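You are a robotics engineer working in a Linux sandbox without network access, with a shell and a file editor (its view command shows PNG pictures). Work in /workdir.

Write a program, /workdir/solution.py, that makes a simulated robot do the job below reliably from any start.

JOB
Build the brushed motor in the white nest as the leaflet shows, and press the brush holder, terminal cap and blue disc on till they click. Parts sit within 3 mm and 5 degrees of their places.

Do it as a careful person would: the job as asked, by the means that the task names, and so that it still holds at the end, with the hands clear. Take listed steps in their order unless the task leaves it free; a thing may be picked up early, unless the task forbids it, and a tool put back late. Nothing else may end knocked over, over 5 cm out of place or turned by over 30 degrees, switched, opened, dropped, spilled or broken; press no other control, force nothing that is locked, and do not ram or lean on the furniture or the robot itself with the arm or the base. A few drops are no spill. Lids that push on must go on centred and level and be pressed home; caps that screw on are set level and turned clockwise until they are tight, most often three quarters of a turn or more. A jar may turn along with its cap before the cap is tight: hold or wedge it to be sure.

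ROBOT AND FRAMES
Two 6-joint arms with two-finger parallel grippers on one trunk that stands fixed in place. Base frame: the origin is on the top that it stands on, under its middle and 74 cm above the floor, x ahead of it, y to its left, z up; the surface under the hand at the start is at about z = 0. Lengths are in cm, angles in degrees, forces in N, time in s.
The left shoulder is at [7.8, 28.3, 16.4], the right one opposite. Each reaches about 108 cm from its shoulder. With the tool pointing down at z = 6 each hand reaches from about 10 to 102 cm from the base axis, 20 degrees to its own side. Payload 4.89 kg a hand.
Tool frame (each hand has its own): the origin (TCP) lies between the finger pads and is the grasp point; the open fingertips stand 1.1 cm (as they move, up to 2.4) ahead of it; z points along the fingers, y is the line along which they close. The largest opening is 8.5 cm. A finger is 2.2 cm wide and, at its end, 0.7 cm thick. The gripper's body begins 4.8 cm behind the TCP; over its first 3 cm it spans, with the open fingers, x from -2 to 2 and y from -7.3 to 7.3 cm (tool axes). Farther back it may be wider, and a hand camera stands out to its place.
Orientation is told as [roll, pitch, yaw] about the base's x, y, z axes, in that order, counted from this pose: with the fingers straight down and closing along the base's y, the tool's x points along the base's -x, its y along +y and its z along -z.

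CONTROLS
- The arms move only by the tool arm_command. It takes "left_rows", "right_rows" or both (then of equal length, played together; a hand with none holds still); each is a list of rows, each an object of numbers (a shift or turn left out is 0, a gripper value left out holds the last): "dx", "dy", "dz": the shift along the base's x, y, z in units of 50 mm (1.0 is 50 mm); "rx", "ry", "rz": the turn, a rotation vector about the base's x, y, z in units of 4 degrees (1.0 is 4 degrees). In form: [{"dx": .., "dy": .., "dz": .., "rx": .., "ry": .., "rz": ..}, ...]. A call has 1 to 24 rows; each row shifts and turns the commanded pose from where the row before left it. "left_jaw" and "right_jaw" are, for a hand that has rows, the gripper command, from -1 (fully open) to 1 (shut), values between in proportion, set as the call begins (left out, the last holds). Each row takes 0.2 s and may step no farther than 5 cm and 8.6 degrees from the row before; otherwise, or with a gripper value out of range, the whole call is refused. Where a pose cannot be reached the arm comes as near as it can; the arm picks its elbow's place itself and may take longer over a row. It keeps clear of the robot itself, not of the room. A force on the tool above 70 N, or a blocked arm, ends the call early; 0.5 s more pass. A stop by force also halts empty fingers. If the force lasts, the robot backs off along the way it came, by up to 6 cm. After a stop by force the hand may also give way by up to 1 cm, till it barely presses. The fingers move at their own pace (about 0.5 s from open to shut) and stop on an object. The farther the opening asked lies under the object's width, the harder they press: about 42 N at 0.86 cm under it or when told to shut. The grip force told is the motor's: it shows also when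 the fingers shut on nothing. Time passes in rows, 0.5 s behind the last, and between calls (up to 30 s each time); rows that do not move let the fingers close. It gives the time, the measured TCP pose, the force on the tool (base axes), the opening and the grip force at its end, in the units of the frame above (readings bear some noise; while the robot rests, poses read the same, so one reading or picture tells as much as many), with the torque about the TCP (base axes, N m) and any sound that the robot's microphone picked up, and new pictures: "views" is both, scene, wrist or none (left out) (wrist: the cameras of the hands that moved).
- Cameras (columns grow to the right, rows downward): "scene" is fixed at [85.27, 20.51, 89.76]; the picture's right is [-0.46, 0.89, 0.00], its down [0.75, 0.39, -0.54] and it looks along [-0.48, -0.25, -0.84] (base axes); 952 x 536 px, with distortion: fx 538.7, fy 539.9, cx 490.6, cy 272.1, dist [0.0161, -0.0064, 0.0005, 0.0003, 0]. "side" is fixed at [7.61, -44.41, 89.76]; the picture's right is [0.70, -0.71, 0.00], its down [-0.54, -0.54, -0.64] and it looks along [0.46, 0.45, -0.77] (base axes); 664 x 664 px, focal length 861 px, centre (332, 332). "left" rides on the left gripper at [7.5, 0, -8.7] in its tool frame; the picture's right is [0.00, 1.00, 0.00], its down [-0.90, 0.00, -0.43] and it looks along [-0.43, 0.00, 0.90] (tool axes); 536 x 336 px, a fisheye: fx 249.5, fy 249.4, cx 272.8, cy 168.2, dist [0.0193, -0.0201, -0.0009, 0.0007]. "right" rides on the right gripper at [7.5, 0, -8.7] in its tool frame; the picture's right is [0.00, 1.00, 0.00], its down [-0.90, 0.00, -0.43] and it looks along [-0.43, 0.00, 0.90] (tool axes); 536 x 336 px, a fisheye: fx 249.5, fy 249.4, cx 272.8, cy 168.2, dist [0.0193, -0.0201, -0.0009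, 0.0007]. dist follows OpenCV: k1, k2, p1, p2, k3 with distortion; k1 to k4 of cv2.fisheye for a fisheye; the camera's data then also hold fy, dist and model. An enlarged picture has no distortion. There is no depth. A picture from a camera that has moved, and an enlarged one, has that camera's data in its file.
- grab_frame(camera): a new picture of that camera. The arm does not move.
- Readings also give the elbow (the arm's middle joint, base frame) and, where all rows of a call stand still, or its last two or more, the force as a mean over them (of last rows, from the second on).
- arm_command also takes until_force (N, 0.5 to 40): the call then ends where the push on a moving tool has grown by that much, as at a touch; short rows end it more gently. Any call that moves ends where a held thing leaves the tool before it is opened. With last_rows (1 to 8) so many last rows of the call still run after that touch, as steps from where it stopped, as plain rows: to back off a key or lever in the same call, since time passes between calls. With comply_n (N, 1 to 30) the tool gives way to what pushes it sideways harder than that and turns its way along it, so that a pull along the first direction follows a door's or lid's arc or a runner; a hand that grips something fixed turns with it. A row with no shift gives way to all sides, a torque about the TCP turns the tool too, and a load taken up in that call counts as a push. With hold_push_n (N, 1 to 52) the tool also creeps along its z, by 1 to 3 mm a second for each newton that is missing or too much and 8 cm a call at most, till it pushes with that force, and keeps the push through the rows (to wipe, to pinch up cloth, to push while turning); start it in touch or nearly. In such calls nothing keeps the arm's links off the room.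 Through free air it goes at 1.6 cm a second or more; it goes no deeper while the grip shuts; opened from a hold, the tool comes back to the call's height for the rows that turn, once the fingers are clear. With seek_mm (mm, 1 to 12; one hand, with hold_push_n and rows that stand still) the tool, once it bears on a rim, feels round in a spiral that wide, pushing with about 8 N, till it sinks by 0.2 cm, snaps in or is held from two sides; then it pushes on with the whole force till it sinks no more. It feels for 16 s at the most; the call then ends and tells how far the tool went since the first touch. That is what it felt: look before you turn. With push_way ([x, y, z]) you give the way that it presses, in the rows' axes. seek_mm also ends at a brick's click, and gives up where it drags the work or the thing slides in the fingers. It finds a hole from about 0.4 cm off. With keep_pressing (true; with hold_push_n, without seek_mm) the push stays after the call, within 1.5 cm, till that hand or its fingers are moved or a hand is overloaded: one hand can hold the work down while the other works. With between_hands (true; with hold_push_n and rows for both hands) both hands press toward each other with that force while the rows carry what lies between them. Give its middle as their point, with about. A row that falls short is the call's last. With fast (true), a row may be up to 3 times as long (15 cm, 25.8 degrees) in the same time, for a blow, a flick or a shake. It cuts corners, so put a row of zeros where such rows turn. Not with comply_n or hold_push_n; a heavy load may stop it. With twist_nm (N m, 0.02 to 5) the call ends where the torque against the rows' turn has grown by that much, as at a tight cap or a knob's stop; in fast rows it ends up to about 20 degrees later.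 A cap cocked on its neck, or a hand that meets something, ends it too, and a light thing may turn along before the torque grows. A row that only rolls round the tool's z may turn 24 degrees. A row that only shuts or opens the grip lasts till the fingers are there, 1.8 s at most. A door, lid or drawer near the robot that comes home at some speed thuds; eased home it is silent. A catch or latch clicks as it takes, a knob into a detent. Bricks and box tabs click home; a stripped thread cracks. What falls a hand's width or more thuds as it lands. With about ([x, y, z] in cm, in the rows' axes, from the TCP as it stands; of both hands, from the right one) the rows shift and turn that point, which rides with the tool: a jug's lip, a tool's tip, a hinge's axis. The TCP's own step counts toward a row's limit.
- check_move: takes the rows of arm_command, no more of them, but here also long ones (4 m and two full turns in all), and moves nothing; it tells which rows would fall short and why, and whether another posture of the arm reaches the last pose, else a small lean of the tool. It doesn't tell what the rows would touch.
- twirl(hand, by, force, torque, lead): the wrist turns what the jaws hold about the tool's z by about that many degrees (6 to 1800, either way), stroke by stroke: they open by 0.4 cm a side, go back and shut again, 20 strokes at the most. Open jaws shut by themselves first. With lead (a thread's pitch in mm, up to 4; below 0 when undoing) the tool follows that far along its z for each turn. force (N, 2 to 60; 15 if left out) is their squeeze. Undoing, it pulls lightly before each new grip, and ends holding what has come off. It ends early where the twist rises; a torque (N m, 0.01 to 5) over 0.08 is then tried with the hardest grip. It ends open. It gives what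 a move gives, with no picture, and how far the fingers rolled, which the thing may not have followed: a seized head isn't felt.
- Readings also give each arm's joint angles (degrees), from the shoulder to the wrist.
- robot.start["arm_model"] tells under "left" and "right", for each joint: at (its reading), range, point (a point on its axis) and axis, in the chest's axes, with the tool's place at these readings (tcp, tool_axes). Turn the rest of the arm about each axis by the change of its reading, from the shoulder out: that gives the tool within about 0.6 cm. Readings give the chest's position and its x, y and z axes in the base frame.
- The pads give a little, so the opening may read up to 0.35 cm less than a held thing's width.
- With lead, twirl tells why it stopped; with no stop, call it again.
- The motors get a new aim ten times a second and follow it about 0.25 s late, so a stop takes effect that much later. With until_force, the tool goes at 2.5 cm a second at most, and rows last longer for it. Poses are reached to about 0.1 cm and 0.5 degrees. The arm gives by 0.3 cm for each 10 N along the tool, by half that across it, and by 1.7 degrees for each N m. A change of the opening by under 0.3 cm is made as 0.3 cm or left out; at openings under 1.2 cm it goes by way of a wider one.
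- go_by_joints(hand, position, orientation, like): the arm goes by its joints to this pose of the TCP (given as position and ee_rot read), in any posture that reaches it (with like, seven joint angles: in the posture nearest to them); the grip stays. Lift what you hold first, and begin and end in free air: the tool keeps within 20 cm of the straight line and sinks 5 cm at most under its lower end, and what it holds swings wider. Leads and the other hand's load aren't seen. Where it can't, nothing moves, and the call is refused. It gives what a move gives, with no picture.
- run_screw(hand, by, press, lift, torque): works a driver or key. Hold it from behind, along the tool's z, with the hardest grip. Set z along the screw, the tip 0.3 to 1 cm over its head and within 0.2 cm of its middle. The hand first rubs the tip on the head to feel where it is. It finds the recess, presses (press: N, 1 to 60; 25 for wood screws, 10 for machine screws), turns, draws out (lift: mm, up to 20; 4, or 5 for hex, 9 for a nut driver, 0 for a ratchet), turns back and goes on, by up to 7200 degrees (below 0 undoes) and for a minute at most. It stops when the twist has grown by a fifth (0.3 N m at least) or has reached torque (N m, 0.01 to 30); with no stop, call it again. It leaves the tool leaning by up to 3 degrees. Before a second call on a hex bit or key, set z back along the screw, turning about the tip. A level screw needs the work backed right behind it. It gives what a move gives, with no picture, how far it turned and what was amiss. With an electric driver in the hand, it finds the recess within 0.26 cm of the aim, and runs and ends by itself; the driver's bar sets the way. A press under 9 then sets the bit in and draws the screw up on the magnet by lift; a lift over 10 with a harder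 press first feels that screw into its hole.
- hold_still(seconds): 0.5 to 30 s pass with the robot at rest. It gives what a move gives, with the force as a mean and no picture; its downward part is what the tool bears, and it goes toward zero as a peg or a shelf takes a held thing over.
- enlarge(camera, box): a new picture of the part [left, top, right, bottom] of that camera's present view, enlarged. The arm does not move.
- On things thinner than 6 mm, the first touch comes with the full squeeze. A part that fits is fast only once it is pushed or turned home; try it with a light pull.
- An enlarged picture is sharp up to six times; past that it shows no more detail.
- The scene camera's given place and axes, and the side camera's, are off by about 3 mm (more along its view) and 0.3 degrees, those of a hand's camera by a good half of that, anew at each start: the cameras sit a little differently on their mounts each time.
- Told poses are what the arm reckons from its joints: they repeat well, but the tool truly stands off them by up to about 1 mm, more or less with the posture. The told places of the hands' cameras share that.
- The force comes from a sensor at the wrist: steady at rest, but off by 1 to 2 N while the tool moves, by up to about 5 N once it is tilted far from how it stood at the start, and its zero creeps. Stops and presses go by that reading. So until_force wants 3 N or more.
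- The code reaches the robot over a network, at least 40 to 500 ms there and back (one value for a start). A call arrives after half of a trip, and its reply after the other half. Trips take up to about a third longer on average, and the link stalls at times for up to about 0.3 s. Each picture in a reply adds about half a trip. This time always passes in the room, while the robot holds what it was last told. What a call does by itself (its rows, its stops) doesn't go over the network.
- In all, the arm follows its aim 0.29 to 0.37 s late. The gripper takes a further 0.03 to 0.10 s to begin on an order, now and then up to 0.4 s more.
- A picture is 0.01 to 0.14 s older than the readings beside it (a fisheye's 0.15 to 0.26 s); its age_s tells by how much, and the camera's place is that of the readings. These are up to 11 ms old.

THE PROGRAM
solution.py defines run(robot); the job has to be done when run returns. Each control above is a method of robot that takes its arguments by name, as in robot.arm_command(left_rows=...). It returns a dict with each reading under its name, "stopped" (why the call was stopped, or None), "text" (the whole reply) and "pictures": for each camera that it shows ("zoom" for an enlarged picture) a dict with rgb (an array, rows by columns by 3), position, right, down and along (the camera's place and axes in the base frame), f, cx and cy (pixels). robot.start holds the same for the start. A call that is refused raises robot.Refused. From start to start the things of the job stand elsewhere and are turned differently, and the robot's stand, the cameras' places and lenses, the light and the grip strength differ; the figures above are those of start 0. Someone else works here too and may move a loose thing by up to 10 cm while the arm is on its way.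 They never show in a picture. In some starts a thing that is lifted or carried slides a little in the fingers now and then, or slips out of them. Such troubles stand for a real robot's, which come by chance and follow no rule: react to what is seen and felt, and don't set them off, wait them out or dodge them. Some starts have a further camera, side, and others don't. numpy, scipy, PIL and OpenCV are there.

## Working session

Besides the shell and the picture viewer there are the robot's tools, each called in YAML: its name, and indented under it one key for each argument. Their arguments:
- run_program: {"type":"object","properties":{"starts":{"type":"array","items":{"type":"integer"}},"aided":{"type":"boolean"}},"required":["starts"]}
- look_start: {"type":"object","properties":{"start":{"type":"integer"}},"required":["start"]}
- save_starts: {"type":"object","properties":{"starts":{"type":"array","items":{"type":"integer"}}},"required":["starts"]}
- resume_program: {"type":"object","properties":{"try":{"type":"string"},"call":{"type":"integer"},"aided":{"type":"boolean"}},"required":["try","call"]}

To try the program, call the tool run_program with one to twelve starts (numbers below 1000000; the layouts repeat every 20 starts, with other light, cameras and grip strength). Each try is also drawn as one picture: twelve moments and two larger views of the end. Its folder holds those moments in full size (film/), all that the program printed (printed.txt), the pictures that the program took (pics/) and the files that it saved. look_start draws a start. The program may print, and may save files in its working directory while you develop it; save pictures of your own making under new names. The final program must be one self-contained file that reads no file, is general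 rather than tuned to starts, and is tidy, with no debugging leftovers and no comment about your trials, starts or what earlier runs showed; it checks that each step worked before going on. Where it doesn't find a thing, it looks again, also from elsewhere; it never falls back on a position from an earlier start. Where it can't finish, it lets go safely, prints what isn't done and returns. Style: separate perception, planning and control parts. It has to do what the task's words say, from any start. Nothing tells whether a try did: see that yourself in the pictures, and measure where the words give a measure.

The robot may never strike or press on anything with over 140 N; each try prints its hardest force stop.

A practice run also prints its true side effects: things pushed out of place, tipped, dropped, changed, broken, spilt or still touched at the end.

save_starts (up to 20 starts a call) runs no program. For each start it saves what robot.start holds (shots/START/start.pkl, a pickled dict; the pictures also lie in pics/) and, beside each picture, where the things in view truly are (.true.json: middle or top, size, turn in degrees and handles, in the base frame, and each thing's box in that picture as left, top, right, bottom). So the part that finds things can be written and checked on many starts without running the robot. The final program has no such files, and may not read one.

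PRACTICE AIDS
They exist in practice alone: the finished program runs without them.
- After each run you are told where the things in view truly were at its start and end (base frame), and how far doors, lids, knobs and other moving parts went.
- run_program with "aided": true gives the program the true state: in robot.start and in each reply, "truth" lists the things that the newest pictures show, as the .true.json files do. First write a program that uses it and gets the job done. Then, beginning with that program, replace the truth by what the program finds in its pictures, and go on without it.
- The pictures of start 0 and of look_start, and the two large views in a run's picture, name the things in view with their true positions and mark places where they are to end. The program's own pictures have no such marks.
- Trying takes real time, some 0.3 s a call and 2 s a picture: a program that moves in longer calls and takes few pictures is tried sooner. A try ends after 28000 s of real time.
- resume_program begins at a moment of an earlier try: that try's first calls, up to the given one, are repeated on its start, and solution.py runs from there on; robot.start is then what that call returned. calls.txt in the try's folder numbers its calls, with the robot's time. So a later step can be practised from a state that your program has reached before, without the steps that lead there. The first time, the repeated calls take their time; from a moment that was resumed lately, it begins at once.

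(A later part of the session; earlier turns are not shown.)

```bash
cd /workdir && cat src/p3_planning.py src/p4_control.py
```

```text
# ======================================================================================
# Planning: how to hold the hand and which way to go, clear of everything on the bench
# ======================================================================================

HOVER = 18.0  # a height of the TCP at which the fingertips clear the whole motor
HIGH = 38.0  # a height of the TCP at which the hand clears the leaflet
WRIST_RANGE = 165.0


def hand_points(opening):
    """Points spread through the gripper and its camera, in the tool's frame."""
    points = []
    for low, high in [*finger_boxes(opening), *PALM_BOXES]:
        pitch = 0.8 if low[2] > -7 else 1.6
        lines = [np.linspace(a, b, math.ceil((b - a) / pitch) + 1) for a, b in zip(low, high)]
        points.append(np.stack(np.meshgrid(*lines), -1).reshape(-1, 3))
    return np.concatenate(points)


def part_points(part):
    """Points on the rims of a part's solid, in its own frame."""
    return np.array([outer * heading(angle) + height * UP for _, outer, bottom, top in part.tubes
                     for height in (bottom, top) for angle in range(0, 360, 30)])


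class Obstacles:
    """The known things as solids, and whatever else covers the bench as steep hills."""

    def __init__(self, scene, leave_out=()):
        places = scene.places(least_score=0.02)
        self.bodies = [(part, pose) for part, pose in places.items() if part not in leave_out]
        self.corner = scene.CORNER
        cells = np.dstack([*(np.indices(scene.SIZE) + self.corner[:, None, None]),
                           np.zeros(scene.SIZE)])
        covered = ~scene.bare
        for part, pose in places.items():
            covered &= part.distance(pose.at_height(0).to_inner(cells)) > 1.5
        patches, count = ndimage.label(ndimage.binary_opening(covered, np.ones((3, 3))))
        covered = (patches > 0) & (np.bincount(patches.ravel())[patches] > 60)
        depth = ndimage.distance_transform_edt(covered) - ndimage.distance_transform_edt(~covered)
        self.hills = np.minimum(np.where(depth > 0, 5 + 1.4 * depth, 5 + 3 * depth), 28)

    def gap(self, points):
        """About how near the points come to any obstacle other than the bench."""
        hills = ndimage.map_coordinates(self.hills, (points[:, :2] - self.corner).T, order=1,
                                        mode="nearest")
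        low = points[points[:, 2] < points[:, 2].min() + 18]
        return min([(points[:, 2] - hills).min() / 2]
                   + [part.distance(pose.to_inner(low)).min() for part, pose in self.bodies])


def arm_polar(arm, point):
    """The arm's swing about its base, and its stretch, with the tool over the point."""
    offset = (np.asarray(point) - arm.base)[:2]
    distance = max(np.linalg.norm(offset), WRIST_OFFSET)
    swing = bearing(offset) + SIDES[arm.side] * math.degrees(math.asin(WRIST_OFFSET / distance))
    return swing, math.sqrt(distance ** 2 - WRIST_OFFSET ** 2)


def wrist_turn(arm, pose):
    return wrap(pose.yaw - arm_polar(arm, pose.p)[0])


def arc_path(arm, swing, stretch):
    """Poses that take the hand straight up, then round the arm's base."""
    swing0, stretch0 = arm_polar(arm, arm.aim.p)
    twist0 = wrist_turn(arm, arm.aim)
    path = [arm.aim.at_height(HIGH)]
    count = math.ceil(max(abs(swing - swing0) / 4, abs(stretch - stretch0) / 2.5,
                          abs(swing - swing0 - twist0) / 7.5, 1))
    for share in np.linspace(0, 1, count + 1)[1:]:
        angle = swing0 + share * (swing - swing0)
        place = (arm.base + (stretch0 + share * (stretch - stretch0)) * heading(angle)
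                 + WRIST_OFFSET * heading(angle - 90 * SIDES[arm.side]) + HIGH * UP)
        path.append(Pose(place, tool_axes(angle + (1 - share) * twist0)))
    return path


def glide(arm, start, goal):
    """Poses on the line to the goal, turning the way that keeps the wrist within its range."""
    first, last = (arm_polar(arm, pose.p)[0] + wrist_turn(arm, pose) for pose in (start, goal))
    unturned = start.turned(-first * UP), goal.turned(-last * UP)
    shares = np.linspace(0, 1, int(abs(last - first) / 100) + 2)[1:]
    return [unturned[0].toward(unturned[1], s).turned((first + s * (last - first)) * UP)
            for s in shares]


def routes(arm, obstacles, start, goal, points):
    """Ways up, across and down to the goal that keep the points clear; the lowest come first."""
    middle = start.toward(goal, 0.5)
    detour = Pose([max(middle.p[0] + 8, 24), 0.5 * middle.p[1], 0], middle.R)
    lowest = max(start.p[2], goal.p[2])
    for stops in ([goal], [detour, goal]):
        for height in [*np.arange(lowest, HIGH, 3.0), max(HIGH, lowest)]:
            path = [start.at_height(height)]
            for stop in stops:
                path += glide(arm, path[-1], stop.at_height(height))
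            if all(obstacles.gap(a.toward(b, share).to_outer(points)) > 0.6
                   for a, b in zip(path, path[1:]) for share in np.linspace(0, 1, 13)):
                yield path + [goal]
                break


def best_first(arm, obstacles, choices, points):
    """Of (tool pose, cost) choices, the poses with room round them: roomy and cheap first."""
    ranked = []
    for pose, cost in choices:
        gap, wrist = obstacles.gap(pose.to_outer(points)), wrist_turn(arm, pose)
        if gap > 0.1 and abs(wrist) < WRIST_RANGE:
            effort = abs(wrist - wrist_turn(arm, arm.aim)) / 400 + abs(wrist) / 400
            ranked.append((cost + effort - 2 * min(gap, 1.5), pose))
    return [pose for _, pose in sorted(ranked, key=lambda entry: entry[0])]


def approach_opening(part):
    return part.grip_width + 1.5


def grasps(arm, scene, part, pose, turn_known):
    """Tool poses for taking the standing part, the best first."""
    place = pose.p + (part.grip_height + tip_reach(part.grip_width)) * UP
    # With two marks lined up toward the camera, their turn is read best.
    lined_up = turn_known and part.marks and part.marks[-1] == 2
    first = pose.yaw if lined_up else 0
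    choices = [(Pose(place, tool_axes(first + yaw)), abs(wrap(yaw, 180)) / 60 if lined_up else 0)
               for yaw in range(0, 360, 15)]
    obstacles = Obstacles(scene, leave_out=(part, STAND) if part is ROTOR else (part,))
    return best_first(arm, obstacles, choices, hand_points(approach_opening(part)))


def seats(arm, scene, part, held):
    """The part's poses in the finished motor that suit the hand, the best first."""
    number = part.marks[-1] if part.marks else 24
    poses = [arm.nest @ Pose(part.seat * UP, turn(360 / number * i * UP)) for i in range(number)]
    obstacles = Obstacles(scene, leave_out=(part, NEST, *scene.built))
    tools = best_first(arm, obstacles, [(pose @ held.inverse(), 0) for pose in poses],
                       hand_points(approach_opening(part)))
    return [tool @ held for tool in tools]


def press_poses(arm, scene, part):
    """Tool poses with the fingertips on the seated part's top, the best first."""
    place = arm.nest.to_outer((part.seat + part.press_height + tip_reach(part.press_opening)) * UP)
    # The fingers stand on both sides of the cap's tabs.
    choices = [(Pose(place, tool_axes(arm.nest.yaw + yaw)), 0)
               for yaw in range(0, 360, 180 if part is CAP else 30)]
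    obstacles = Obstacles(scene, leave_out=(part, NEST, *scene.built))
    return best_first(arm, obstacles, choices, hand_points(part.press_opening))


def inspection_poses(arm):
    """Tool poses from which the camera sees the motor's top; the first is the nearest."""
    place, swing = arm.nest.at_height(HOVER).p, arm_polar(arm, arm.nest.p)[0]
    wrist = wrist_turn(arm, arm.aim)
    return [Pose(place, tool_axes(arm.aim.yaw)),
            Pose(place, tool_axes(swing + wrist - math.copysign(90, wrist)))]


def lookouts(arm):
    """Tool poses from which the camera overlooks the bench; the first four cover its middle."""
    places = ((42, 18, 0), (42, -18, 0), (22, -20, 0), (24, 14, 0), (32, 0, 90), (40, 36, 0),
              (36, -36, 0), (58, 20, 0), (58, -20, 0))
    return [Pose([x, SIDES[arm.side] * y, 34], tool_axes(yaw)) for x, y, yaw in places]


def calibration_poses(arm, scene, nest):
    """Tool poses from which the camera sees the nest from different sides and heights."""
    obstacles, points = Obstacles(scene), hand_points(arm.opening)
    swing, poses = arm_polar(arm, nest.p)[0], []
    for yaw, offset in ((-150, (7, 0, 16)), (-90, (0, 0, 8)), (-45, (0, 6, 24)), (0, (0, 0, 8)),
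                        (90, (0, 0, 8)), (135, (0, 6, 24))):
        pose = Pose(nest.p + turn((swing + yaw) * UP) @ offset, tool_axes(swing + yaw))
        while obstacles.gap(pose.to_outer(points)) < 1.5 and pose.p[2] < HIGH:
            pose = pose.shifted(UP)
        poses.append(pose)
    return poses
# ======================================================================================
# Control: moving, gripping and taking pictures
# ======================================================================================

ROW_SHIFT, ROW_TURN, MOST_ROWS = 5.0, 4.0, 24  # the rows' units, and rows in a call
GIVE = np.array([0.012, 0.012, 0.033])  # how far the upright tool yields to each newton


class Trouble(Exception):
    """A step did not work."""


def row(shift=(0, 0, 0), rotation=(0, 0, 0)):
    values = [*np.divide(shift, ROW_SHIFT), *np.divide(rotation, ROW_TURN)]
    return dict(zip(("dx", "dy", "dz", "rx", "ry", "rz"), map(float, values)))


def rows_between(start, end, step, turn_step):
    shift, rotation = end.p - start.p, turn_between(start.R, end.R)
    count = math.ceil(max(np.linalg.norm(shift) / step, np.linalg.norm(rotation) / turn_step, 1))
    return [row(shift / count, rotation / count)] * count


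class Arm:
    """One arm with its gripper and its camera."""

    def __init__(self, robot, side):
        self.robot, self.side = robot, side
        self.base = np.array([*robot.start["arm_model"][side]["point"][0][:2], 0.0])
        self.reading = robot.start
        self.aim = self.pose
        self.lens = robot.start["pictures"][side]
        self.mounts = [self.pose.inverse() @ camera_pose(self.lens)]  # as told with each picture
        self.mount_error = Pose([0, 0, 0])
        self.nest = None  # where this arm's own readings put the nest
        self.clicks = 0

    @property
    def pose(self):
        angles = self.reading[f"{self.side}_ee_rot"]
        axes = Rotation.from_euler("xyz", angles, degrees=True).as_matrix() @ FINGERS_DOWN
        return Pose(self.reading[f"{self.side}_position"], axes)

    @property
    def opening(self):
        return self.reading[f"{self.side}_opening"]

    @property
    def force(self):
        return np.array(self.reading[f"{self.side}_contact_force"])

    @property
    def camera_on_tool(self):
        return Pose(np.median([mount.p for mount in self.mounts], axis=0),
                    Rotation.from_matrix([mount.R for mount in self.mounts]).mean().as_matrix())

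    def seat(self, part):
        return self.nest @ Pose(part.seat * UP)

    def call(self, control, **arguments):
        try:
            return getattr(self.robot, control)(**arguments)
        except self.robot.Refused as refusal:
            raise Trouble(f"{control} was refused: {refusal}") from refusal

    def command(self, rows, opening=None, **options):
        """Sends one call and keeps track of the commanded pose; returns why it stopped."""
        if opening is not None:
            options[f"{self.side}_jaw"] = float(np.clip(1 - 2 * opening / FULL_OPENING, -1, 1))
        self.reading = self.call("arm_command", **{f"{self.side}_rows": rows}, **options)
        self.clicks += any("heard" in line and ("snap" in line or "click" in line)
                           for line in self.reading["text"].splitlines())
        for r in rows:
            self.aim = Pose(self.aim.p + ROW_SHIFT * np.array([r["dx"], r["dy"], r["dz"]]),
                            turn(ROW_TURN * np.array([r["rx"], r["ry"], r["rz"]])) @ self.aim.R)
        # The joints land a little beside their aim, so small differences are averaged.
        measured = self.pose
        gap = measured.p - self.aim.p
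        twist = np.linalg.norm(turn_between(self.aim.R, measured.R))
        self.aim = Pose(self.aim.p + gap * np.where(abs(gap) < 0.15, 0.3, 1.0),
                        self.aim.toward(measured, 0.3 if twist < 1 else 1.0).R)
        return self.reading["stopped"]

    def follow(self, path, step=4.0, opening=None, rest_between=True):
        """Goes through the poses in free air and comes to rest."""
        rows, here = [], self.aim
        for pose in path:
            if np.linalg.norm([pose.p - here.p, turn_between(here.R, pose.R)]) > 0.01:
                rows += rows_between(here, pose, step, 8.0) + [row()] * rest_between
                here = pose
        rows.append(row())
        for first in range(0, len(rows), MOST_ROWS):
            if self.command(rows[first:first + MOST_ROWS], opening):
                raise Trouble(self.reading["stopped"])
        if 0.3 < np.linalg.norm(self.pose.p - here.p) < 3:
            self.command(rows_between(self.aim, here, step, 8.0) + [row()])
        if np.linalg.norm(self.pose.p - here.p) > 0.5:
            raise Trouble(f"the {self.side} arm did not get where it was sent")

    def can_follow(self, path):
        """Whether the arm reaches all of the path without meeting the robot itself."""
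        rows = []
        for start, end in zip([self.aim, *path], path):
            rows += rows_between(start, end, 200.0, 180.0)
        try:
            reply = self.call("check_move", **{f"{self.side}_rows": rows})
        except Trouble:
            return False
        return "fall short" not in reply["text"]

    def feel_to(self, pose, force):
        """Goes straight to the pose until something pushes back; returns whether it did."""
        length = np.linalg.norm(pose.p - self.aim.p)
        rows = rows_between(self.aim, pose, max(0.25, length / (MOST_ROWS - 1)), 2.0)
        return bool(self.command(rows, until_force=force))

    def push(self, force):
        """Presses straight down with a steady force, giving way to what pushes sideways."""
        aside = np.clip(GIVE * self.force * [1, 1, 0], -0.1, 0.1) * (self.force[2] > 10)
        self.command([row(aside)] + [row()] * 5, hold_push_n=force, push_way=[0, 0, -1])

    def seek(self):
        """Presses down lightly and feels round in a spiral until the tool sinks."""
        self.command([row()] * 2, hold_push_n=8, seek_mm=5, push_way=[0, 0, -1])

    def ease_off(self):
        """Takes back a push, which outlasts the call that made it."""
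        for _ in range(5):
            if max(self.force[2], *abs(self.force[:2])) < 3.5:
                break
            self.command([row(GIVE * np.maximum(self.force, [-20, -20, 0])), row()])

    def set_opening(self, opening):
        self.command([row()], opening)

    def picture(self, u, v, half):
        """An enlarged view; u, v and half are tangents of angles from the camera's axis."""
        height, width = self.lens["rgb"].shape[:2]
        ends = lens_pixels(self.lens, np.array([[u - half, v], [u + half, v]]))
        left = float(np.clip(ends[0, 0], 0, width - 20))
        right = float(np.clip(ends[1, 0], left + 16, width))
        middle = float(np.clip(ends[:, 1].mean(), 6, height - 6))
        reply = self.call("enlarge", camera=self.side, box=[left, middle - 6, right, middle + 6])
        shot = reply["pictures"]["zoom"]
        self.mounts.append(self.pose.inverse() @ camera_pose(shot))
        hand = camera_pose(shot) @ self.camera_on_tool.inverse()
        return View(shot, self.mount_error, hand, self.opening)

    def look_at(self, point, radius):
        """An enlarged view of a ball around the point."""
        x, y, z = (self.pose @ self.camera_on_tool).to_inner(point)
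        return self.picture(x / z, y / z, radius * math.hypot(x, y, z) / z ** 2)

    def look_around(self):
        """A wide view of the bench under and around the hand."""
        return self.picture(0.0, -0.55, 0.72)
```

```bash
cd /workdir && cat src/p5_job.py dev_log.py dev_x.py ed.py summ.py t8.py dv.py show.py
```

```text
# ======================================================================================
# The job: one part after the other, each step checked
# ======================================================================================

SEATED = 0.2  # a part that stands less than this over its seat is home
ATTEMPTS = 8  # for each part


class Assembly:
    """Builds the motor with one arm at a time, while the other waits out of the way."""

    def __init__(self, robot):
        self.arm, self.idle = Arm(robot, "right"), Arm(robot, "left")
        self.scene = Scene()
        self.load = None  # the part in the hand and its pose in the tool's frame
        self.taken_from = None  # where the tool would put that part back, if it has to

    # ---- getting about

    def park(self, arm):
        arm.follow(arc_path(arm, 140 * SIDES[arm.side], 52), 4.8, rest_between=False)

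    def change_arms(self):
        self.park(self.arm)
        self.arm, self.idle = self.idle, self.arm
        self.arm.follow(arc_path(self.arm, *arm_polar(self.arm, [32, 0, 0])), 4.8, rest_between=False)
        if self.arm.nest is None and not self.calibrate(self.scene.fixtures[NEST]):
            self.arm.nest = self.idle.nest

    def travel(self, goal, then=(), **options):
        """Takes a clear way to the goal if the arm reaches it and the poses after it."""
        points, leave_out = hand_points(self.arm.opening), ()
        if self.load:
            part, held = self.load
            points, leave_out = np.vstack([points, held.to_outer(part_points(part))]), (part,)
        for path in routes(self.arm, Obstacles(self.scene, leave_out), self.arm.aim, goal, points):
            if self.arm.can_follow([*path, *then]):
                self.arm.follow(path, **options)
                return True
        return False

    def rise(self):
        if self.arm.aim.p[2] < HOVER:
            self.arm.follow([self.arm.aim.at_height(HOVER)], step=3.0)

    # ---- looking

    def survey(self, wanted, least_views=1):
        """Looks over the bench from one place after another until the things are found."""
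        for count, goal in enumerate(lookouts(self.arm), 1):
            path = [self.arm.aim.at_height(max(goal.p[2], self.arm.aim.p[2]))]
            path += glide(self.arm, path[0], goal)
            if self.arm.can_follow(path):
                self.arm.follow(path)
                self.scene.take_in(self.arm.look_around())
            if count >= least_views and set(wanted) <= set(self.scene.places(least_score=0.28)):
                return

    def calibrate(self, nest):
        """Measures the nest and the camera's mount; returns whether the nest was there."""
        views = [self.arm.look_at(nest.p + 2 * UP, 6.5)
                 for goal in calibration_poses(self.arm, self.scene, nest) if self.travel(goal)]
        result = calibrate(views, nest, self.scene.built)
        if result:
            self.arm.mount_error, self.arm.nest = result
        return bool(result)

    def find_nest(self):
        self.survey((NEST, *LEAFLET_ORDER), least_views=4)
        for _ in range(3):
            nest = self.scene.places().get(NEST)
            if nest and self.calibrate(nest):
                self.scene.fixtures[NEST] = self.arm.nest
                return
            if nest:
                self.scene.doubt(NEST, nest)
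            self.survey([NEST])
        raise Trouble("the nest was not found")

    def examine(self, part, guess, reach):
        """The pose of a standing part from a close view, or None if it is not there."""
        view = self.arm.look_at(guess.p + 0.65 * part.height * UP,
                                part.radius + 0.22 * part.height + reach)
        pose, support = measure_standing(view, part, guess, reach)
        on_bench = guess.p[2] < 1
        if support < 0.35 or (on_bench and likeness(view, part, pose.p, CELL)[1].max() < 0.4):
            return None
        return measure_turn(view, part, pose)

    def inspect(self, part):
        """The pose of the part on the motor, or None if it is not there."""
        seat = self.arm.seat(part)
        others = motor_bodies(self.arm.nest, self.scene.built)
        for goal in inspection_poses(self.arm):
            if apart(self.arm.aim, goal) + abs(wrap(self.arm.aim.yaw - goal.yaw)) > 1:
                if not self.travel(goal):
                    continue
            view = self.arm.look_at(seat.p + part.height * UP, 4.0)
            for heights in ([0], np.arange(0.3, part.entry - part.seat + 0.2, 0.3)):
                pose, support = measure_on_motor(view, part, seat, others, heights)
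                if support > 0.5:
                    return measure_turn(view, part, pose) or pose
        return None

    # ---- taking a part

    def hover_over(self, part, pose, turn_known):
        """Brings a hand that can take the part over it; returns the tool's pose for the grasp."""
        for tries_left in (1, 0):
            for grasp in grasps(self.arm, self.scene, part, pose, turn_known):
                if self.travel(grasp.at_height(HOVER), [grasp], opening=approach_opening(part)):
                    return grasp
            if tries_left:
                self.change_arms()
        self.scene.doubt(part, pose)
        raise Trouble("no hand can get at it")

    def approach(self, part):
        """Finds the part on the bench, wherever it has got to; returns its pose."""
        for _ in range(5):
            if part not in self.scene.places():
                self.survey([part])
            guess = self.scene.places().get(part)
            if guess is None:
                break
            self.hover_over(part, guess, turn_known=False)
            pose = self.examine(part, guess, 1.0)
            if pose:
                self.scene.confirm(part, pose)
                if part is ROTOR:
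                    self.scene.fixtures.setdefault(STAND, pose.at_height(0))
                return pose
            self.scene.doubt(part, guess)
            self.scene.take_in(self.arm.look_around())
        raise Trouble("it was not found")

    def grip(self, part, pose):
        """Closes the fingers on the standing part, after a last look at it."""
        grasp = self.hover_over(part, pose, turn_known=True)
        arm = self.arm
        arm.follow([grasp.at_height(pose.p[2] + part.height + 3.5)], step=3.0)
        seen = self.examine(part, pose, 0.5)
        if seen is None:
            raise Trouble("it was no longer where it had been")
        grasp = grasp.shifted(seen.p - pose.p)
        arm.follow([grasp.at_height(arm.aim.p[2] - 0.6)])
        if arm.feel_to(grasp, 5):
            raise Trouble("the fingers met something on their way down")
        arm.set_opening(0)
        if not -0.4 < arm.opening - part.grip_width < 0.2:
            raise Trouble("the fingers did not get it")
        self.load, self.taken_from = (part, arm.pose.inverse() @ seen), None
        self.check_load()
        self.taken_from = arm.pose

    def holds_load(self):
        return self.load is not None and self.arm.opening > self.load[0].grip_width - 0.4

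    def check_load(self):
        """Measures how the part now sits in the fingers."""
        part, held = self.load
        if not self.holds_load():
            raise Trouble("it slipped out of the fingers")
        view = self.arm.look_at((self.arm.pose @ held).to_outer(0.65 * part.height * UP),
                                part.radius + 0.22 * part.height + 1.0)
        held, support = measure_held(view, part, held)
        if support < 0.3:
            raise Trouble("it could not be made out in the fingers")
        turned = measure_turn(view, part, view.hand @ held)
        self.load = part, view.hand.inverse() @ turned if turned else held
        return self.load[1]

    # ---- fitting a part

    def carry(self):
        """Brings the part over the motor; returns its pose there when it is seated."""
        part, held = self.load
        for seat in seats(self.arm, self.scene, part, held):
            above = seat @ Pose((part.entry + 1.0 - part.seat) * UP)
            if self.travel(above @ held.inverse(), [seat @ held.inverse()], step=3.0):
                return seat
        raise Trouble("there was no way to the nest")

    def height_over(self, seat):
        """How high the part in the hand is over its seat."""
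        if not self.holds_load():
            raise Trouble("it slipped out of the fingers")
        return (self.arm.pose @ self.load[1]).p[2] - seat.p[2]

    def lower(self, seat):
        """Lines the part up with the motor and lets it down until it has found its way in."""
        part = self.load[0]
        for _ in range(3):
            tool = seat @ self.check_load().inverse()
            above = tool.shifted((part.entry + 0.3 - part.seat) * UP)
            self.arm.follow([above.shifted(0.7 * UP), above], step=1.0)
            self.arm.feel_to(tool.shifted(-0.5 * UP), 8)
            if self.height_over(seat) > part.caught:
                self.arm.seek()
            if self.height_over(seat) <= part.caught:
                self.taken_from = None
                return
            self.arm.ease_off()
            self.arm.follow([self.arm.aim.at_height(above.p[2] + 0.7)], step=1.0)
        raise Trouble("it did not find its way in")

    def square_up(self, seat):
        """Turns the part in the hand until it lies as in its seat."""
        part = self.load[0]
        for _ in range(3 if part.marks else 0):
            error = part.misturn(self.arm.pose @ self.check_load(), seat)
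            if abs(error) < 1.5:
                break
            self.arm.follow([self.arm.aim.turned(error * UP)])

    def press(self, forces, floor):
        """Presses harder and harder until the part has clicked, or the tool is at the floor."""
        for force in forces:
            if self.has_clicked() or self.arm.pose.p[2] < floor:
                break
            self.arm.push(force)

    def has_clicked(self):
        return self.arm.clicks + self.idle.clicks > 0

    def let_go(self, opening):
        self.arm.ease_off()
        self.arm.set_opening(opening)
        self.load = self.taken_from = None
        self.rise()

    def press_in_grip(self, seat):
        """Finishes with a part that has found its way in, and lets go of it."""
        part = self.load[0]
        self.square_up(seat)
        if part.clicks:
            self.press((15, 25, 35, 45), (seat @ self.load[1].inverse()).p[2] - 0.15)
        self.let_go(approach_opening(part))

    def press_from_above(self, part, height):
        """Presses with the fingertips on the top of a part that is not yet home."""
        for tool in press_poses(self.arm, self.scene, part):
            if self.travel(tool.at_height(HOVER), [tool], opening=part.press_opening):
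                self.arm.follow([tool.shifted((height + 0.8) * UP)], step=2.0)
                self.arm.feel_to(tool.shifted(-0.5 * UP), 8)
                self.press((20, 30, 40, 52) if part.clicks else (12,), tool.p[2] - 0.4)
                self.arm.ease_off()
                return self.rise()
        raise Trouble("there was no way to press on it")

    def free_hand(self, part):
        """Sets down what the hand still carries, where it came from, and lifts the hand clear."""
        self.arm.ease_off()
        if self.holds_load() and self.taken_from:
            self.travel(self.taken_from.shifted((3.5 if part is ROTOR else 1) * UP), step=3.0)
            self.arm.feel_to(self.taken_from.shifted(-UP), 5)
        self.let_go(max(approach_opening(part), self.arm.opening))

    def advance(self, part, pose):
        """Does what the part needs next, given its pose on the motor; returns False if nothing."""
        if pose is None:
            self.grip(part, self.approach(part))
            seat = self.carry()
            self.lower(seat)
            self.press_in_grip(seat)
            return True
        seat = self.arm.seat(part)
        height, misturn = pose.p[2] - seat.p[2], part.misturn(pose, seat)
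        loose = part.clicks and not self.has_clicked()
        perched = loose and height > part.caught + SEATED
        if perched or (abs(misturn) > 3 and part is not DISC):
            seat = Pose(seat.p, turn(misturn * UP) @ pose.R)
            self.grip(part, pose)
            self.taken_from = None
            if perched:
                self.lower(seat)
            self.press_in_grip(seat)
        elif loose or height > SEATED:
            self.press_from_above(part, height)
        else:
            return False
        return True

    def fit(self, part):
        """Fits the part; after a mishap it goes on from wherever the part is then."""
        self.arm.clicks = self.idle.clicks = 0
        pose = None
        for _ in range(ATTEMPTS):
            try:
                if not self.advance(part, pose):
                    self.scene.built.append(part)
                    return
            except Trouble as trouble:
                print(f"The {part.name} needs another attempt: {trouble}.")
                far_from_motor = apart(self.arm.aim, self.arm.nest) > 6
                self.free_hand(part)
                self.scene.take_in(self.arm.look_around())
                if pose is None and far_from_motor and part in self.scene.places():
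                    continue
            pose = self.inspect(part)
        raise Trouble(f"the {part.name} could not be fitted")

    def build(self):
        self.park(self.idle)
        self.find_nest()
        for part in LEAFLET_ORDER:
            self.fit(part)


def run(robot):
    assembly = Assembly(robot)
    try:
        assembly.build()
    except Trouble as trouble:
        print(f"Stopped: {trouble}.")
    missing = [part.name for part in LEAFLET_ORDER if part not in assembly.scene.built]
    print(f"Not done: {', '.join(missing)}." if missing else "The motor is built.")
import pickle as _pk, time as _tm
_LOG=[]; _OUT=[]
def _say(*a): _OUT.append(' '.join(str(x) for x in a))
def _f(v,n=2): return '['+' '.join(f'{x:.{n}f}' for x in v)+']'
def _vd(v): return dict(rgb=cv2.imencode('.png',v.rgb)[1],f=v.focus,c=v.centre,told=(v.told_camera.p,v.told_camera.R),cam=(v.camera.p,v.camera.R),hand=(v.hand.p,v.hand.R),opening=v.opening)
def _wrapm(name):
    fn=globals()[name]
    def w(view,part,guess,*a):
        r=fn(view,part,guess,*a)
        if view.focus>420 and part is not NEST:
            p,s=r; d=p.p-guess.p
            _say(f'#{len(_LOG)}',name[8:],part.name,_f(p.p),'d',_f(d),'rot',_f(turn_between(guess.R,p.R),1),f'sup {s:.2f}',f'like {likeness(view,part.colours,p.p,CELL)[1].max():.2f}' if name=='measure_standing' else '')
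            _LOG.append(dict(kind=name,part=part.name,view=_vd(view),guess=(guess.p,guess.R),pose=(p.p,p.R),support=s))
        return r
    globals()[name]=w
for _n in ('measure_standing','measure_held','measure_on_motor'): _wrapm(_n)
_mt=measure_turn
def measure_turn(view,part,pose):
    r=_mt(view,part,pose)
    if part.marks: _OUT[-1]+=' turn '+str(r and round(wrap(r.yaw,360/part.marks[-1]),1))
    return r
_cal=calibrate
def calibrate(views,nest,built):
    r=_cal(views,nest,built)
    _LOG.append(dict(kind='cal',views=[_vd(v) for v in views],nest=(nest.p,nest.R),built=[p.name for p in built]))
    _say(f'#{len(_LOG)-1} cal',len(views),r and (_f(r[0].p),_f(turn_between(np.eye(3),r[0].R)),_f(r[1].p),round(r[1].yaw,2),round(r[1].tilt,2))); return r
_ti=Scene.take_in
def _take(self,view):
    _ti(self,view); _LOG.append(dict(kind='wide',view=_vd(view))); _say(f'#{len(_LOG)-1} wide',_f(view.hand.p,0))
Scene.take_in=_take
_cmd=Arm.command
def _command(self,rows,opening=None,**o):
    r=_cmd(self,rows,opening,**o); t=self.reading['text']; h=[l for l in t.splitlines() if 'heard' in l]
    if r or o or h or opening==0: _say(f"   t{self.reading['time']:.0f}",self.side[0],_f(self.pose.p),f'yaw {self.pose.yaw:.0f} o {self.opening}','F',_f(self.force,1),{k:v for k,v in o.items() if k!='push_way'} or '',(r or '')[:90],*h)
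    return r
Arm.command=_command
_print=print
def print(*a): _say('>>',*a)
_run=run
def run(robot):
    t0=_tm.time()
    try: _run(robot)
    finally:
        _print(' | '.join(l[3:] for l in _OUT if l.startswith('>>') and ':' in l)[:400]); _say('real',round(_tm.time()-t0)); open('log.txt','w').write('\n'.join(_OUT)+'\n'); _pk.dump(_LOG,open('log.pkl','wb'))
# experiment: drop every part in mid carry; then lay the tall ones down; collect views with truth
KEY={'can':'motor can','flux sleeve':'sleeve','magnet ring':'magnet','rotor':'rotor','brush holder':'brush','terminal cap':'terminal','blue disc':'disc'}
def _truth(robot,part):
    T=robot.grab_frame(camera='scene')['truth']
    T=T.items() if isinstance(T,dict) else [(t['name'],t) for t in T]
    r=[t for n,t in T if KEY[part.name] in n]
    return r[0] if r else None
def _run(robot):
    A=Assembly(robot); rng=np.random.default_rng(int(abs(robot.start['right_position'][0]*100)))
    A.park(A.idle); A.find_nest(); arm=A.arm
    def record(part,tag):
        t=_truth(robot,part); _say('DROP',tag,part.name,t)
        if t is None: return None
        c=np.array(t.get('centre',t.get('middle')))
        for z,rad in ((30,None),(18,7.0)):
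            for yaw in rng.permutation([-60,-30,0,30,60,90]):
                if A.travel(Pose([c[0],c[1],z],tool_axes(yaw)),opening=6.0): 
                    v=A.arm.look_at(c,rad) if rad else A.arm.look_around()
                    _LOG.append(dict(kind='fallen',tag=tag,part=part.name,truth=t,view=_vd(v),wide=not rad))
                    if not rad: A.scene.take_in(v)
                    break
        return c
    for rnd in (0,1):
      for part in LEAFLET_ORDER:
        if rnd and part is ROTOR: continue
        if rnd and part not in A.scene.places(.4): continue
        try:
            A.grip(part,A.approach(part)); arm=A.arm
            d=(arm.nest.p-arm.aim.p)*[1,1,0]; n=np.linalg.norm(d); d=d/n*min(n-7,rng.uniform(.3,.8)*n)
            up=arm.aim.shifted((part.entry+1-part.rest)*UP); arm.follow([up],step=3.0)
            tilt=rng.uniform(3,12) if not rnd else rng.uniform(45,60)
            arm.follow([up.shifted(d).turned(tilt*(heading(rng.uniform(0,360)) if not rnd else -arm.aim.R[:,1]*-1))],step=3.0)
            arm.set_opening(approach_opening(part)); A.load=None; arm.command([row()]*8)
            _say('released',_f(arm.pose.p),'tilt',round(tilt))
            arm.follow([Pose([*arm.aim.p[:2],22],tool_axes(arm.aim.yaw))])
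            record(part,f'{rnd}/{tilt:.0f}')
        except Trouble as t:
            _say('>>',part.name,':',t); A.load=None; A.arm.set_opening(7); A.rise()
def sub(f,a,b):
    f={'1':'src/p1_model.py','2':'src/p2_perception.py','3':'src/p3_planning.py','4':'src/p4_control.py','5':'src/p5_job.py'}.get(str(f),f)
    s=open(f).read(); assert s.count(a)==1,(f,a,s.count(a)); open(f,'w').write(s.replace(a,b))
def between(f,a,b,new):
    f={'1':'src/p1_model.py','2':'src/p2_perception.py','3':'src/p3_planning.py','4':'src/p4_control.py','5':'src/p5_job.py'}.get(str(f),f)
    s=open(f).read(); assert s.count(a)==1,(f,a,s.count(a)); i=s.index(a); j=s.index(b,i+1) if b else len(s); open(f,'w').write(s[:i]+new+s[j:])
import glob,sys,re
for d in sorted(glob.glob(f'runs/{sys.argv[1]}*'),key=lambda d:int(d.split('start')[1])):
    L=open(d+'/log.txt').read().splitlines(); o=[]
    sup=lambda k:min([float(re.search(r'sup (\S+)',l)[1]) for l in L if k in l and 'sup' in l] or [9])
    snaps=[(re.search(r"push_n': (\d+)",l) or [0,'-'])[1] for l in L if 'snap' in l]
    turns=[l.split()[-1] for l in L if 'on_motor' in l and 'turn' in l]
    slides=[(l.split()[2],re.search(r' d (\[.*?\]) rot (\[.*?\])',l).groups()) for l in L if ' held ' in l and 'sup' in l and (abs(float(re.search(r' d \[\S+ \S+ (\S+)\]',l)[1]))>.15 or abs(float(re.search(r'rot \[\S+ (\S+)',l)[1]))>1.2)]
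    print(d.split('start')[1],'seek',sum('seek_mm' in l for l in L),'snap',*snaps,'turn',*turns,'held',sup(' held '),'mot',sup('on_motor'),'cal',sum(' cal ' in l for l in L),'wide',sum(' wide ' in l for l in L),'thud',sum('thud' in l for l in L),L[-1],slides or '')
from dv import *
import time
F=pickle.load(open('fallen.pkl','rb')); F.sort(key=lambda f:LEAFLET_ORDER.index(PARTS[f[2]['part']]))
ims=[]
for (r,i,e),(_,_,c) in zip(F[::2],F[1::2]):
    part=PARTS[e['part']]; v=mkview(e['view']); T=e['truth']; t=time.time()
    if part is SLEEVE and T['tilt']==180: continue
    nest=Pose(*[x for x in load(r) if x['kind']=='cal'][0]['nest']); others=[(NEST,nest),(STAND,Pose(nest.p+[5,-14,0]))]
    S=sorted(search_fallen(v,part,others),key=lambda s:-s.score); U=max([s.score for s in search(v,part) if not any(s.falls_on(*o) for o in others)],default=0)
    def err(p): return np.linalg.norm((p.to_outer(part.height/2*UP)-T['centre'])[:2])
    o=f"{r[9:]}/{i} {part.name[:5]} t{T['tilt']} y{T['yaw']:.0f} up {U:.2f} |"+' '.join(f"{s.score:.2f}/t{s.pose.tilt:.0f}/y{wrap(s.pose.yaw):.0f}/e{err(s.pose):.1f}" for s in S[:3])+f' {time.time()-t:.1f}s'
    if S:
        g=S[0].pose; v=mkview(c['view']); p,s=measure_fallen(v,part,fallen_guesses(part,part.middle(g),part.falls,g.yaw,20),1.0)
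        o+=f' || {s:.2f}/t{p.tilt:.0f}/y{wrap(p.yaw):.0f}/e{err(p):.1f} z{p.to_outer(part.height/2*UP)[2]-T["centre"][2]:.1f}'; im=draw(v,part,p); cv2.circle(im,tuple(v.pixels(p.to_outer(part.height*UP)).astype(int)),5,(0,255,255),-1); ims.append(label(im,f'{r[9:]}/{i}'))
    print(o)
sheet(ims,5,380)
"""dev helpers"""
import glob,pickle,json,numpy as np,cv2
exec('\n'.join(open(f).read() for f in sorted(glob.glob('/workdir/src/p[123]*.py'))),globals())
np.set_printoptions(precision=3,suppress=True,linewidth=200)
KEY={'can':'motor can','flux sleeve':'sleeve','magnet ring':'magnet','rotor':'rotor','brush holder':'brush','terminal cap':'terminal','blue disc':'disc'}
def true_xy(T,part):
    if part is NEST: return true_xy(T,ROTOR)+[-5,14]
    return np.array([t for m,t in T.items() if KEY[part.name] in m][0]['centre'][:2])
def draw(view,part,pose,img=None,others=(),col=(255,0,0),k=1):
    img=cv2.resize(view.rgb,None,fx=k,fy=k) if img is None else img
    o=Outline(view,part,pose,others)
    for u in view.pixels(pose.to_outer(o.points)): cv2.circle(img,tuple(np.round((u*k+(k-1)/2)*8).astype(int)),6,col,-1,cv2.LINE_AA,3)
    return img
def sheet(imgs,cols,w,name='pics/m.png'):
    imgs=[cv2.resize(i,(w,w),interpolation=cv2.INTER_AREA) for i in imgs]
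    while len(imgs)%cols: imgs.append(imgs[0]*0)
    cv2.imwrite(name,np.vstack([np.hstack(imgs[i:i+cols]) for i in range(0,len(imgs),cols)])[...,::-1])
def label(img,t): cv2.putText(img,t,(4,22),0,.7,(255,255,0),2); return img
PARTS={p.name:p for p in (NEST,*LEAFLET_ORDER)}
def mkview(d):
    rgb=cv2.imdecode(d['rgb'],1); R=d['told'][1]
    v=View(dict(rgb=rgb,f=d['f'],cx=d['c'][0],cy=d['c'][1],position=d['told'][0],right=R[:,0],down=R[:,1],along=R[:,2]),Pose([0,0,0]),Pose(*d['hand']),d['opening'])
    v.camera=Pose(*d['cam']); return v
def load(run): return pickle.load(open(glob.glob(f'/workdir/runs/{run}*/log.pkl')[0],'rb'))
def shown(e):
    v=mkview(e['view'])
    if 'pose' not in e: return v.rgb
    pose=Pose(*e['pose'])
    if e['kind']=='measure_held': pose=v.hand@pose
    return draw(v,PARTS[e['part']],pose)
def unwrap_ring(v,pose,r,z,w=.3,n=360):
    a=np.radians(np.arange(0,360,360/n)); rr=np.linspace(r+w,r-w,121)
    P=np.stack([rr[:,None]*np.cos(a),rr[:,None]*np.sin(a),z+0*rr[:,None]*a],-1)
    P=Pose(pose.p,pose.R@turn([0,0,bearing(pose.to_inner(v.camera.p))])).to_outer(P)
    im=sample(v.rgb,v.pixels(P)).copy(); im[60,::6]=(255,0,0); im[40,::30]=(0,255,255); im[80,::30]=(0,255,255); return im
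def votes(pairs,rmax,z0,z1,res=.01,half=None):
    r=np.arange(.1,rmax,res); z=np.arange(z0,z1,res); acc=0
    for v,pose in pairs:
        pose=Pose(pose.p,pose.R@turn([0,0,bearing(pose.to_inner(v.camera.p))]))
        for a in (range(0,360,12) if half is None else range(-half,half+1,6)):
            o=heading(a); P=pose.to_outer(r[None,:,None]*o+z[:,None,None]*UP); uv=v.pixels(P); t=unit(v.pixels(P+.01*(pose.R@np.cross(UP,o)))-uv)
            c=v.contrast(uv,t[...,::-1]*[1,-1]); acc=acc+c/(c+.01)
    acc/=len(pairs)*(30 if half is None else len(range(-half,half+1,6))); pk=np.argwhere(acc==ndimage.maximum_filter(acc,7))
    return [(round(float(r[j]),2),round(float(z[i]),2),round(float(acc[i,j]),2)) for i,j in sorted(pk,key=lambda p:-acc[tuple(p)])[:8]],acc
from dv import *
import sys
L=load(sys.argv[1]); ids=[int(a) for a in sys.argv[2:]] or [i for i,e in enumerate(L) if 'pose' in e]
ims=[label(shown(L[i]),f"{i} {L[i].get('support',0):.2f}") for i in ids]
n=len(ims); cols=3 if n<=6 else 4 if n<=12 else 7
sheet(ims,min(cols,n),536 if n<=6 else 450 if n<=12 else 280)
```

View /workdir/pics/m.png

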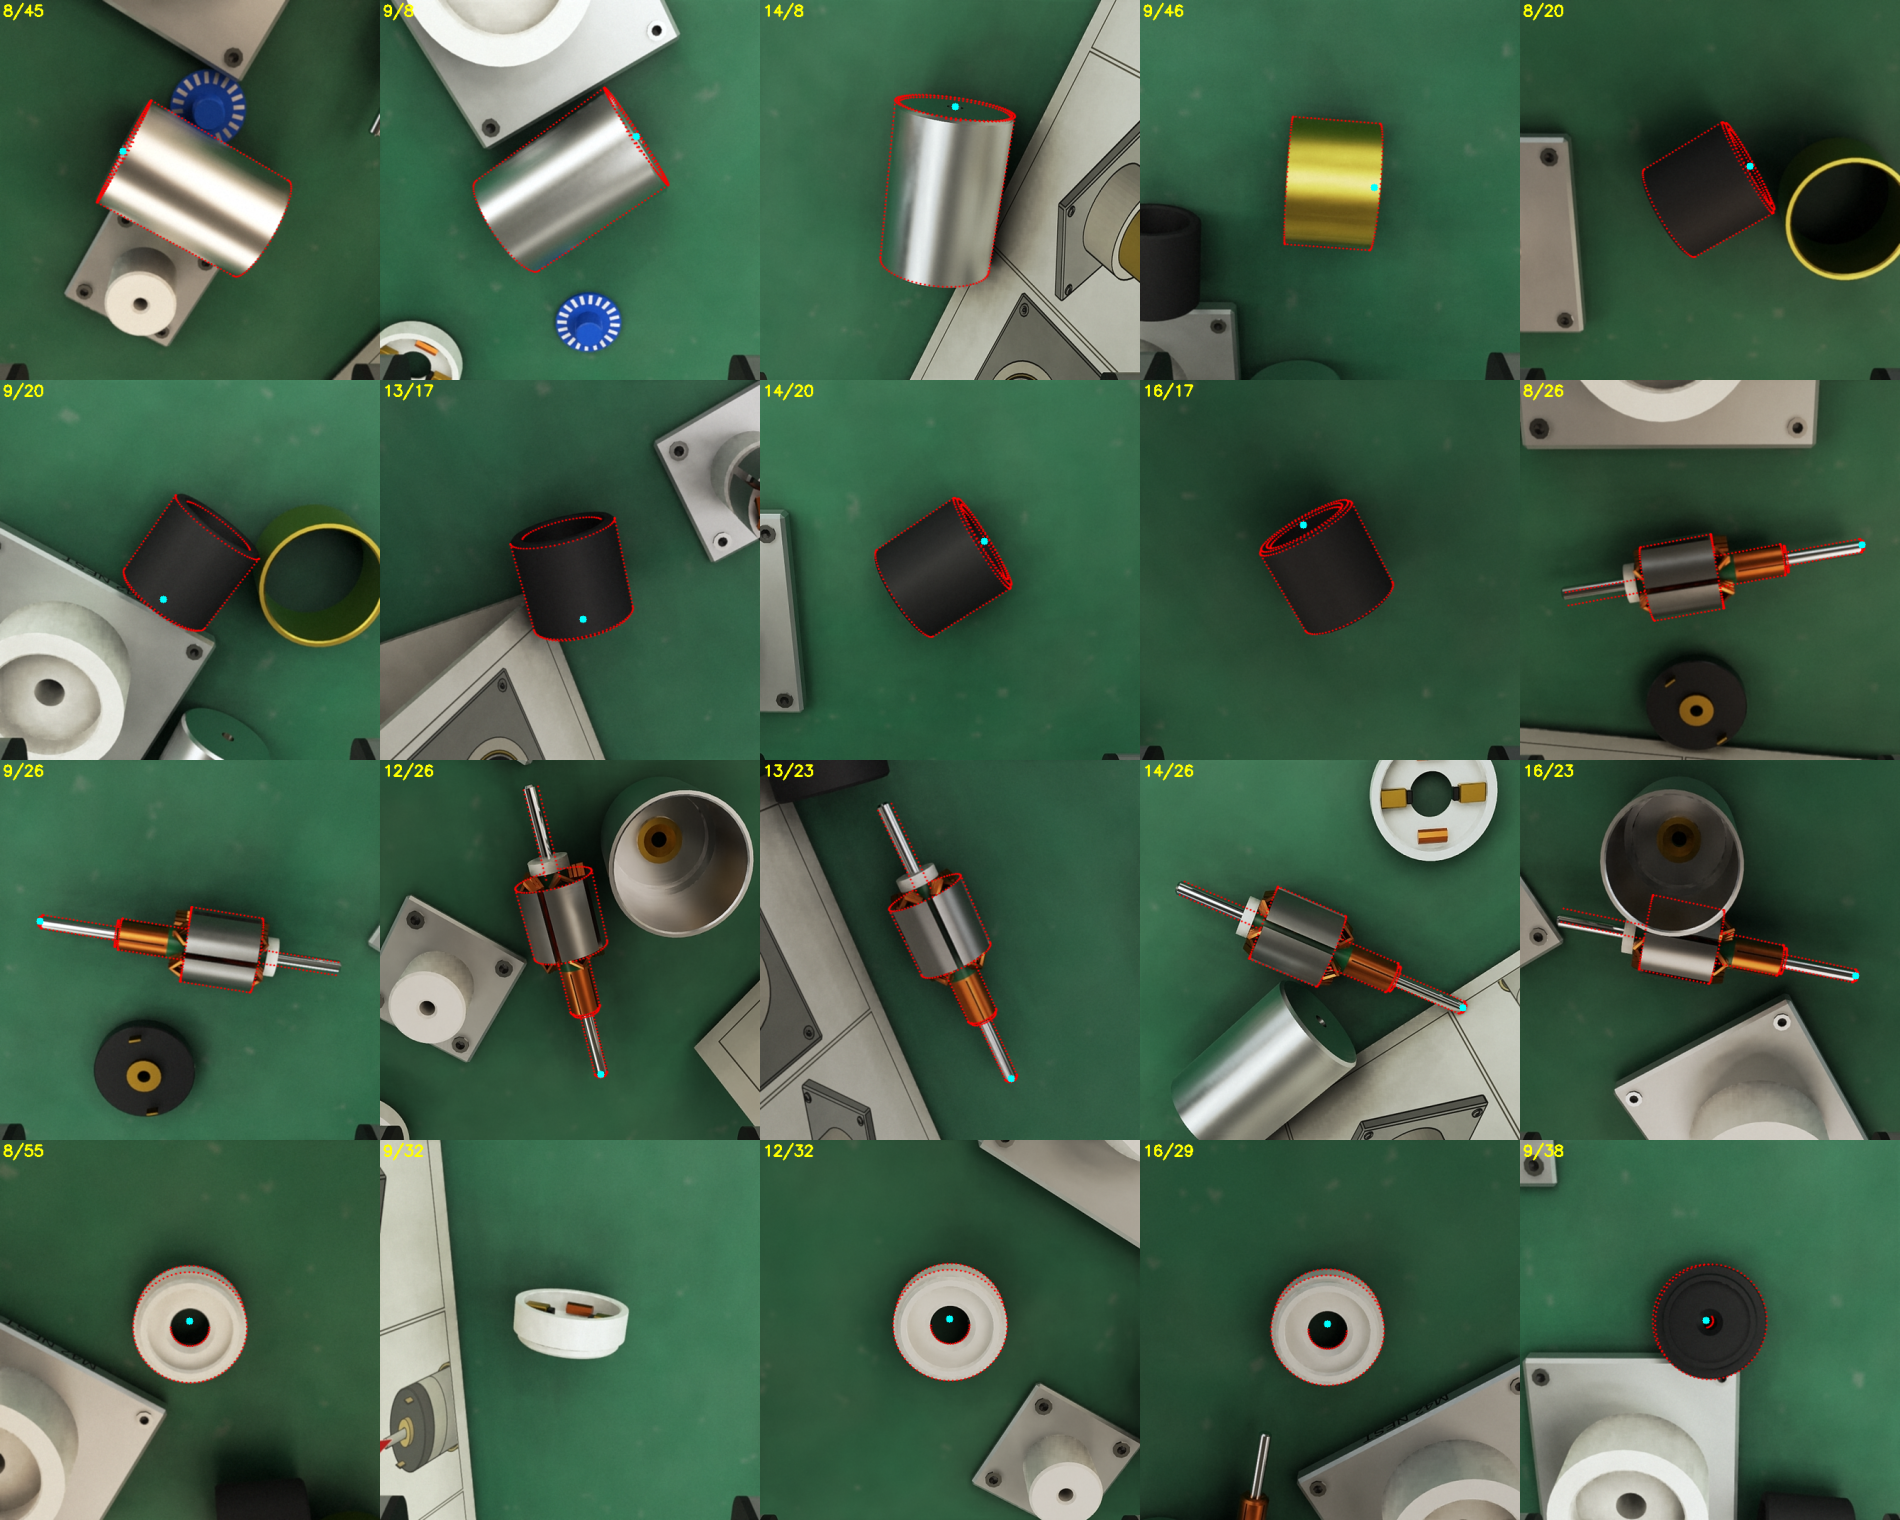

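```bash
cd /workdir && python3 t8.py; cat t.py
```

```text
8/45 can t90 y-90 up 0.43 |0.79/t96/y-179/e0.3 0.59/t93/y-55/e22.0 0.57/t86/y-104/e12.6 4.2s || 0.64/t90/y-180/e0.2 z-0.1
9/8 can t90 y94 up 0.59 |0.73/t90/y-177/e0.6 0.60/t14/y171/e10.0 0.51/t91/y91/e20.8 4.6s || 0.44/t89/y-174/e0.1 z-0.0
14/8 can t90 y-157 up 0.46 |0.74/t90/y113/e0.1 0.73/t95/y-175/e9.3 0.51/t15/y-139/e8.9 4.3s || 0.58/t90/y113/e0.0 z0.0
9/46 flux  t90 y176 up 0.15 |0.77/t90/y86/e0.1 1.0s || 0.76/t90/y86/e0.0 z0.1
8/20 magne t90 y-149 up 0.32 |0.74/t92/y120/e0.1 0.34/t19/y150/e15.5 0.30/t91/y-157/e26.6 3.8s || 0.72/t90/y121/e0.0 z0.0
9/20 magne t90 y-96 up 0.28 |0.71/t91/y-7/e0.2 0.52/t91/y95/e10.8 0.23/t91/y61/e25.4 2.7s || 0.69/t90/y-6/e0.1 z0.0
13/17 magne t90 y-17 up 0.29 |0.76/t91/y73/e0.2 0.37/t90/y101/e21.3 1.8s || 0.88/t90/y74/e0.1 z-0.0
14/20 magne t90 y-146 up 0.28 |0.72/t92/y124/e0.0 0.51/t90/y-136/e20.1 0.36/t91/y-20/e21.6 2.4s || 0.74/t90/y124/e0.1 z0.0
16/17 magne t90 y118 up 0.28 |0.84/t90/y-152/e0.1 0.38/t92/y-9/e23.9 0.24/t96/y-116/e21.8 3.8s || 0.69/t90/y-152/e0.1 z0.0
8/26 rotor t92 y-171 up 0.00 |0.51/t90/y95/e0.3 0.28/t89/y146/e8.9 4.1s || 0.37/t92/y100/e0.2 z0.0
9/26 rotor t92 y114 up 0.00 |0.46/t91/y-162/e0.4 2.1s || 0.37/t92/y-159/e0.1 z0.1
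12/26 rotor t92 y40 up 0.14 |0.52/t91/y-46/e0.1 0.23/t91/y-135/e5.2 0.10/t90/y-12/e13.2 7.1s || 0.45/t92/y-46/e0.2 z0.0
13/23 rotor t90 y-6 up 0.10 |0.54/t90/y85/e0.2 1.5s || 0.54/t91/y85/e0.1 z-0.1
14/26 rotor t90 y-53 up 0.15 |0.58/t90/y37/e0.1 0.09/t91/y-23/e10.5 0.09/t90/y-23/e10.2 6.0s || 0.52/t88/y37/e0.1 z-0.1
16/23 rotor t90 y-131 up 0.17 |0.50/t90/y139/e0.1 0.30/t89/y-118/e1.3 0.24/t90/y128/e26.0 5.9s || 0.34/t90/y138/e0.1 z-0.1
8/55 brush t180 y24 up 0.00 |0.96/t179/y-0/e0.0 0.33/t91/y94/e18.5 0.25/t92/y1/e24.1 1.4s || 0.92/t180/y-0/e0.1 z0.1
9/32 brush t90 y174 up 0.12 |0.41/t90/y-103/e17.4 0.40/t90/y87/e23.5 0.38/t90/y-170/e19.0 2.1s || 0.00/t18/y-123/e17.5 z-0.8
12/32 brush t180 y28 up 0.00 |0.99/t163/y83/e0.2 0.58/t93/y-84/e18.6 0.27/t90/y95/e20.5 2.0s || 0.94/t180/y83/e0.1 z-0.0
16/29 brush t180 y147 up 0.12 |0.99/t163/y-55/e0.1 0.43/t90/y88/e25.0 0.42/t90/y-87/e26.5 1.9s || 0.94/t180/y-55/e0.0 z0.0
9/38 termi t162 y-166 up 0.00 |0.91/t165/y30/e0.1 0.42/t164/y-90/e9.6 0.41/t90/y-67/e12.8 1.5s || 0.74/t165/y44/e0.1 z0.0
from dv import *
import time
for f in sorted(glob.glob('runs/009_*/survey.pkl')):
    d=pickle.load(open(f,'rb')); sc=Scene(); t0=time.time()
    for k,w in enumerate(d['views'][:4]):
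        sc.take_in(View(w['shot'],Pose([0,0,0]),Pose(*w['hand']),w['opening']))
    P=sc.places(); out=[]
    for p in sc.SEARCH_ORDER:
        c=true_xy(d['truth'],p); e=np.linalg.norm(P[p].p[:2]-c) if p in P else 99
        tr=max([s.score for s in sc.sightings if s.part is p and np.linalg.norm(s.pose.p[:2]-c)<1.2]+[0])
        fa=max([s.score for s in sc.sightings if s.part is p and np.linalg.norm(s.pose.p[:2]-c)>=1.2 and not any(s.falls_on(q,P[q]) for q in P if q is STAND or sc.SEARCH_ORDER.index(q)<sc.SEARCH_ORDER.index(p))]+[0])
        out.append(f'{p.name[:4]} {e:.1f} {tr:.2f}/{fa:.2f}')
    print(f[14:16],' | '.join(out),round(time.time()-t0,1))
```

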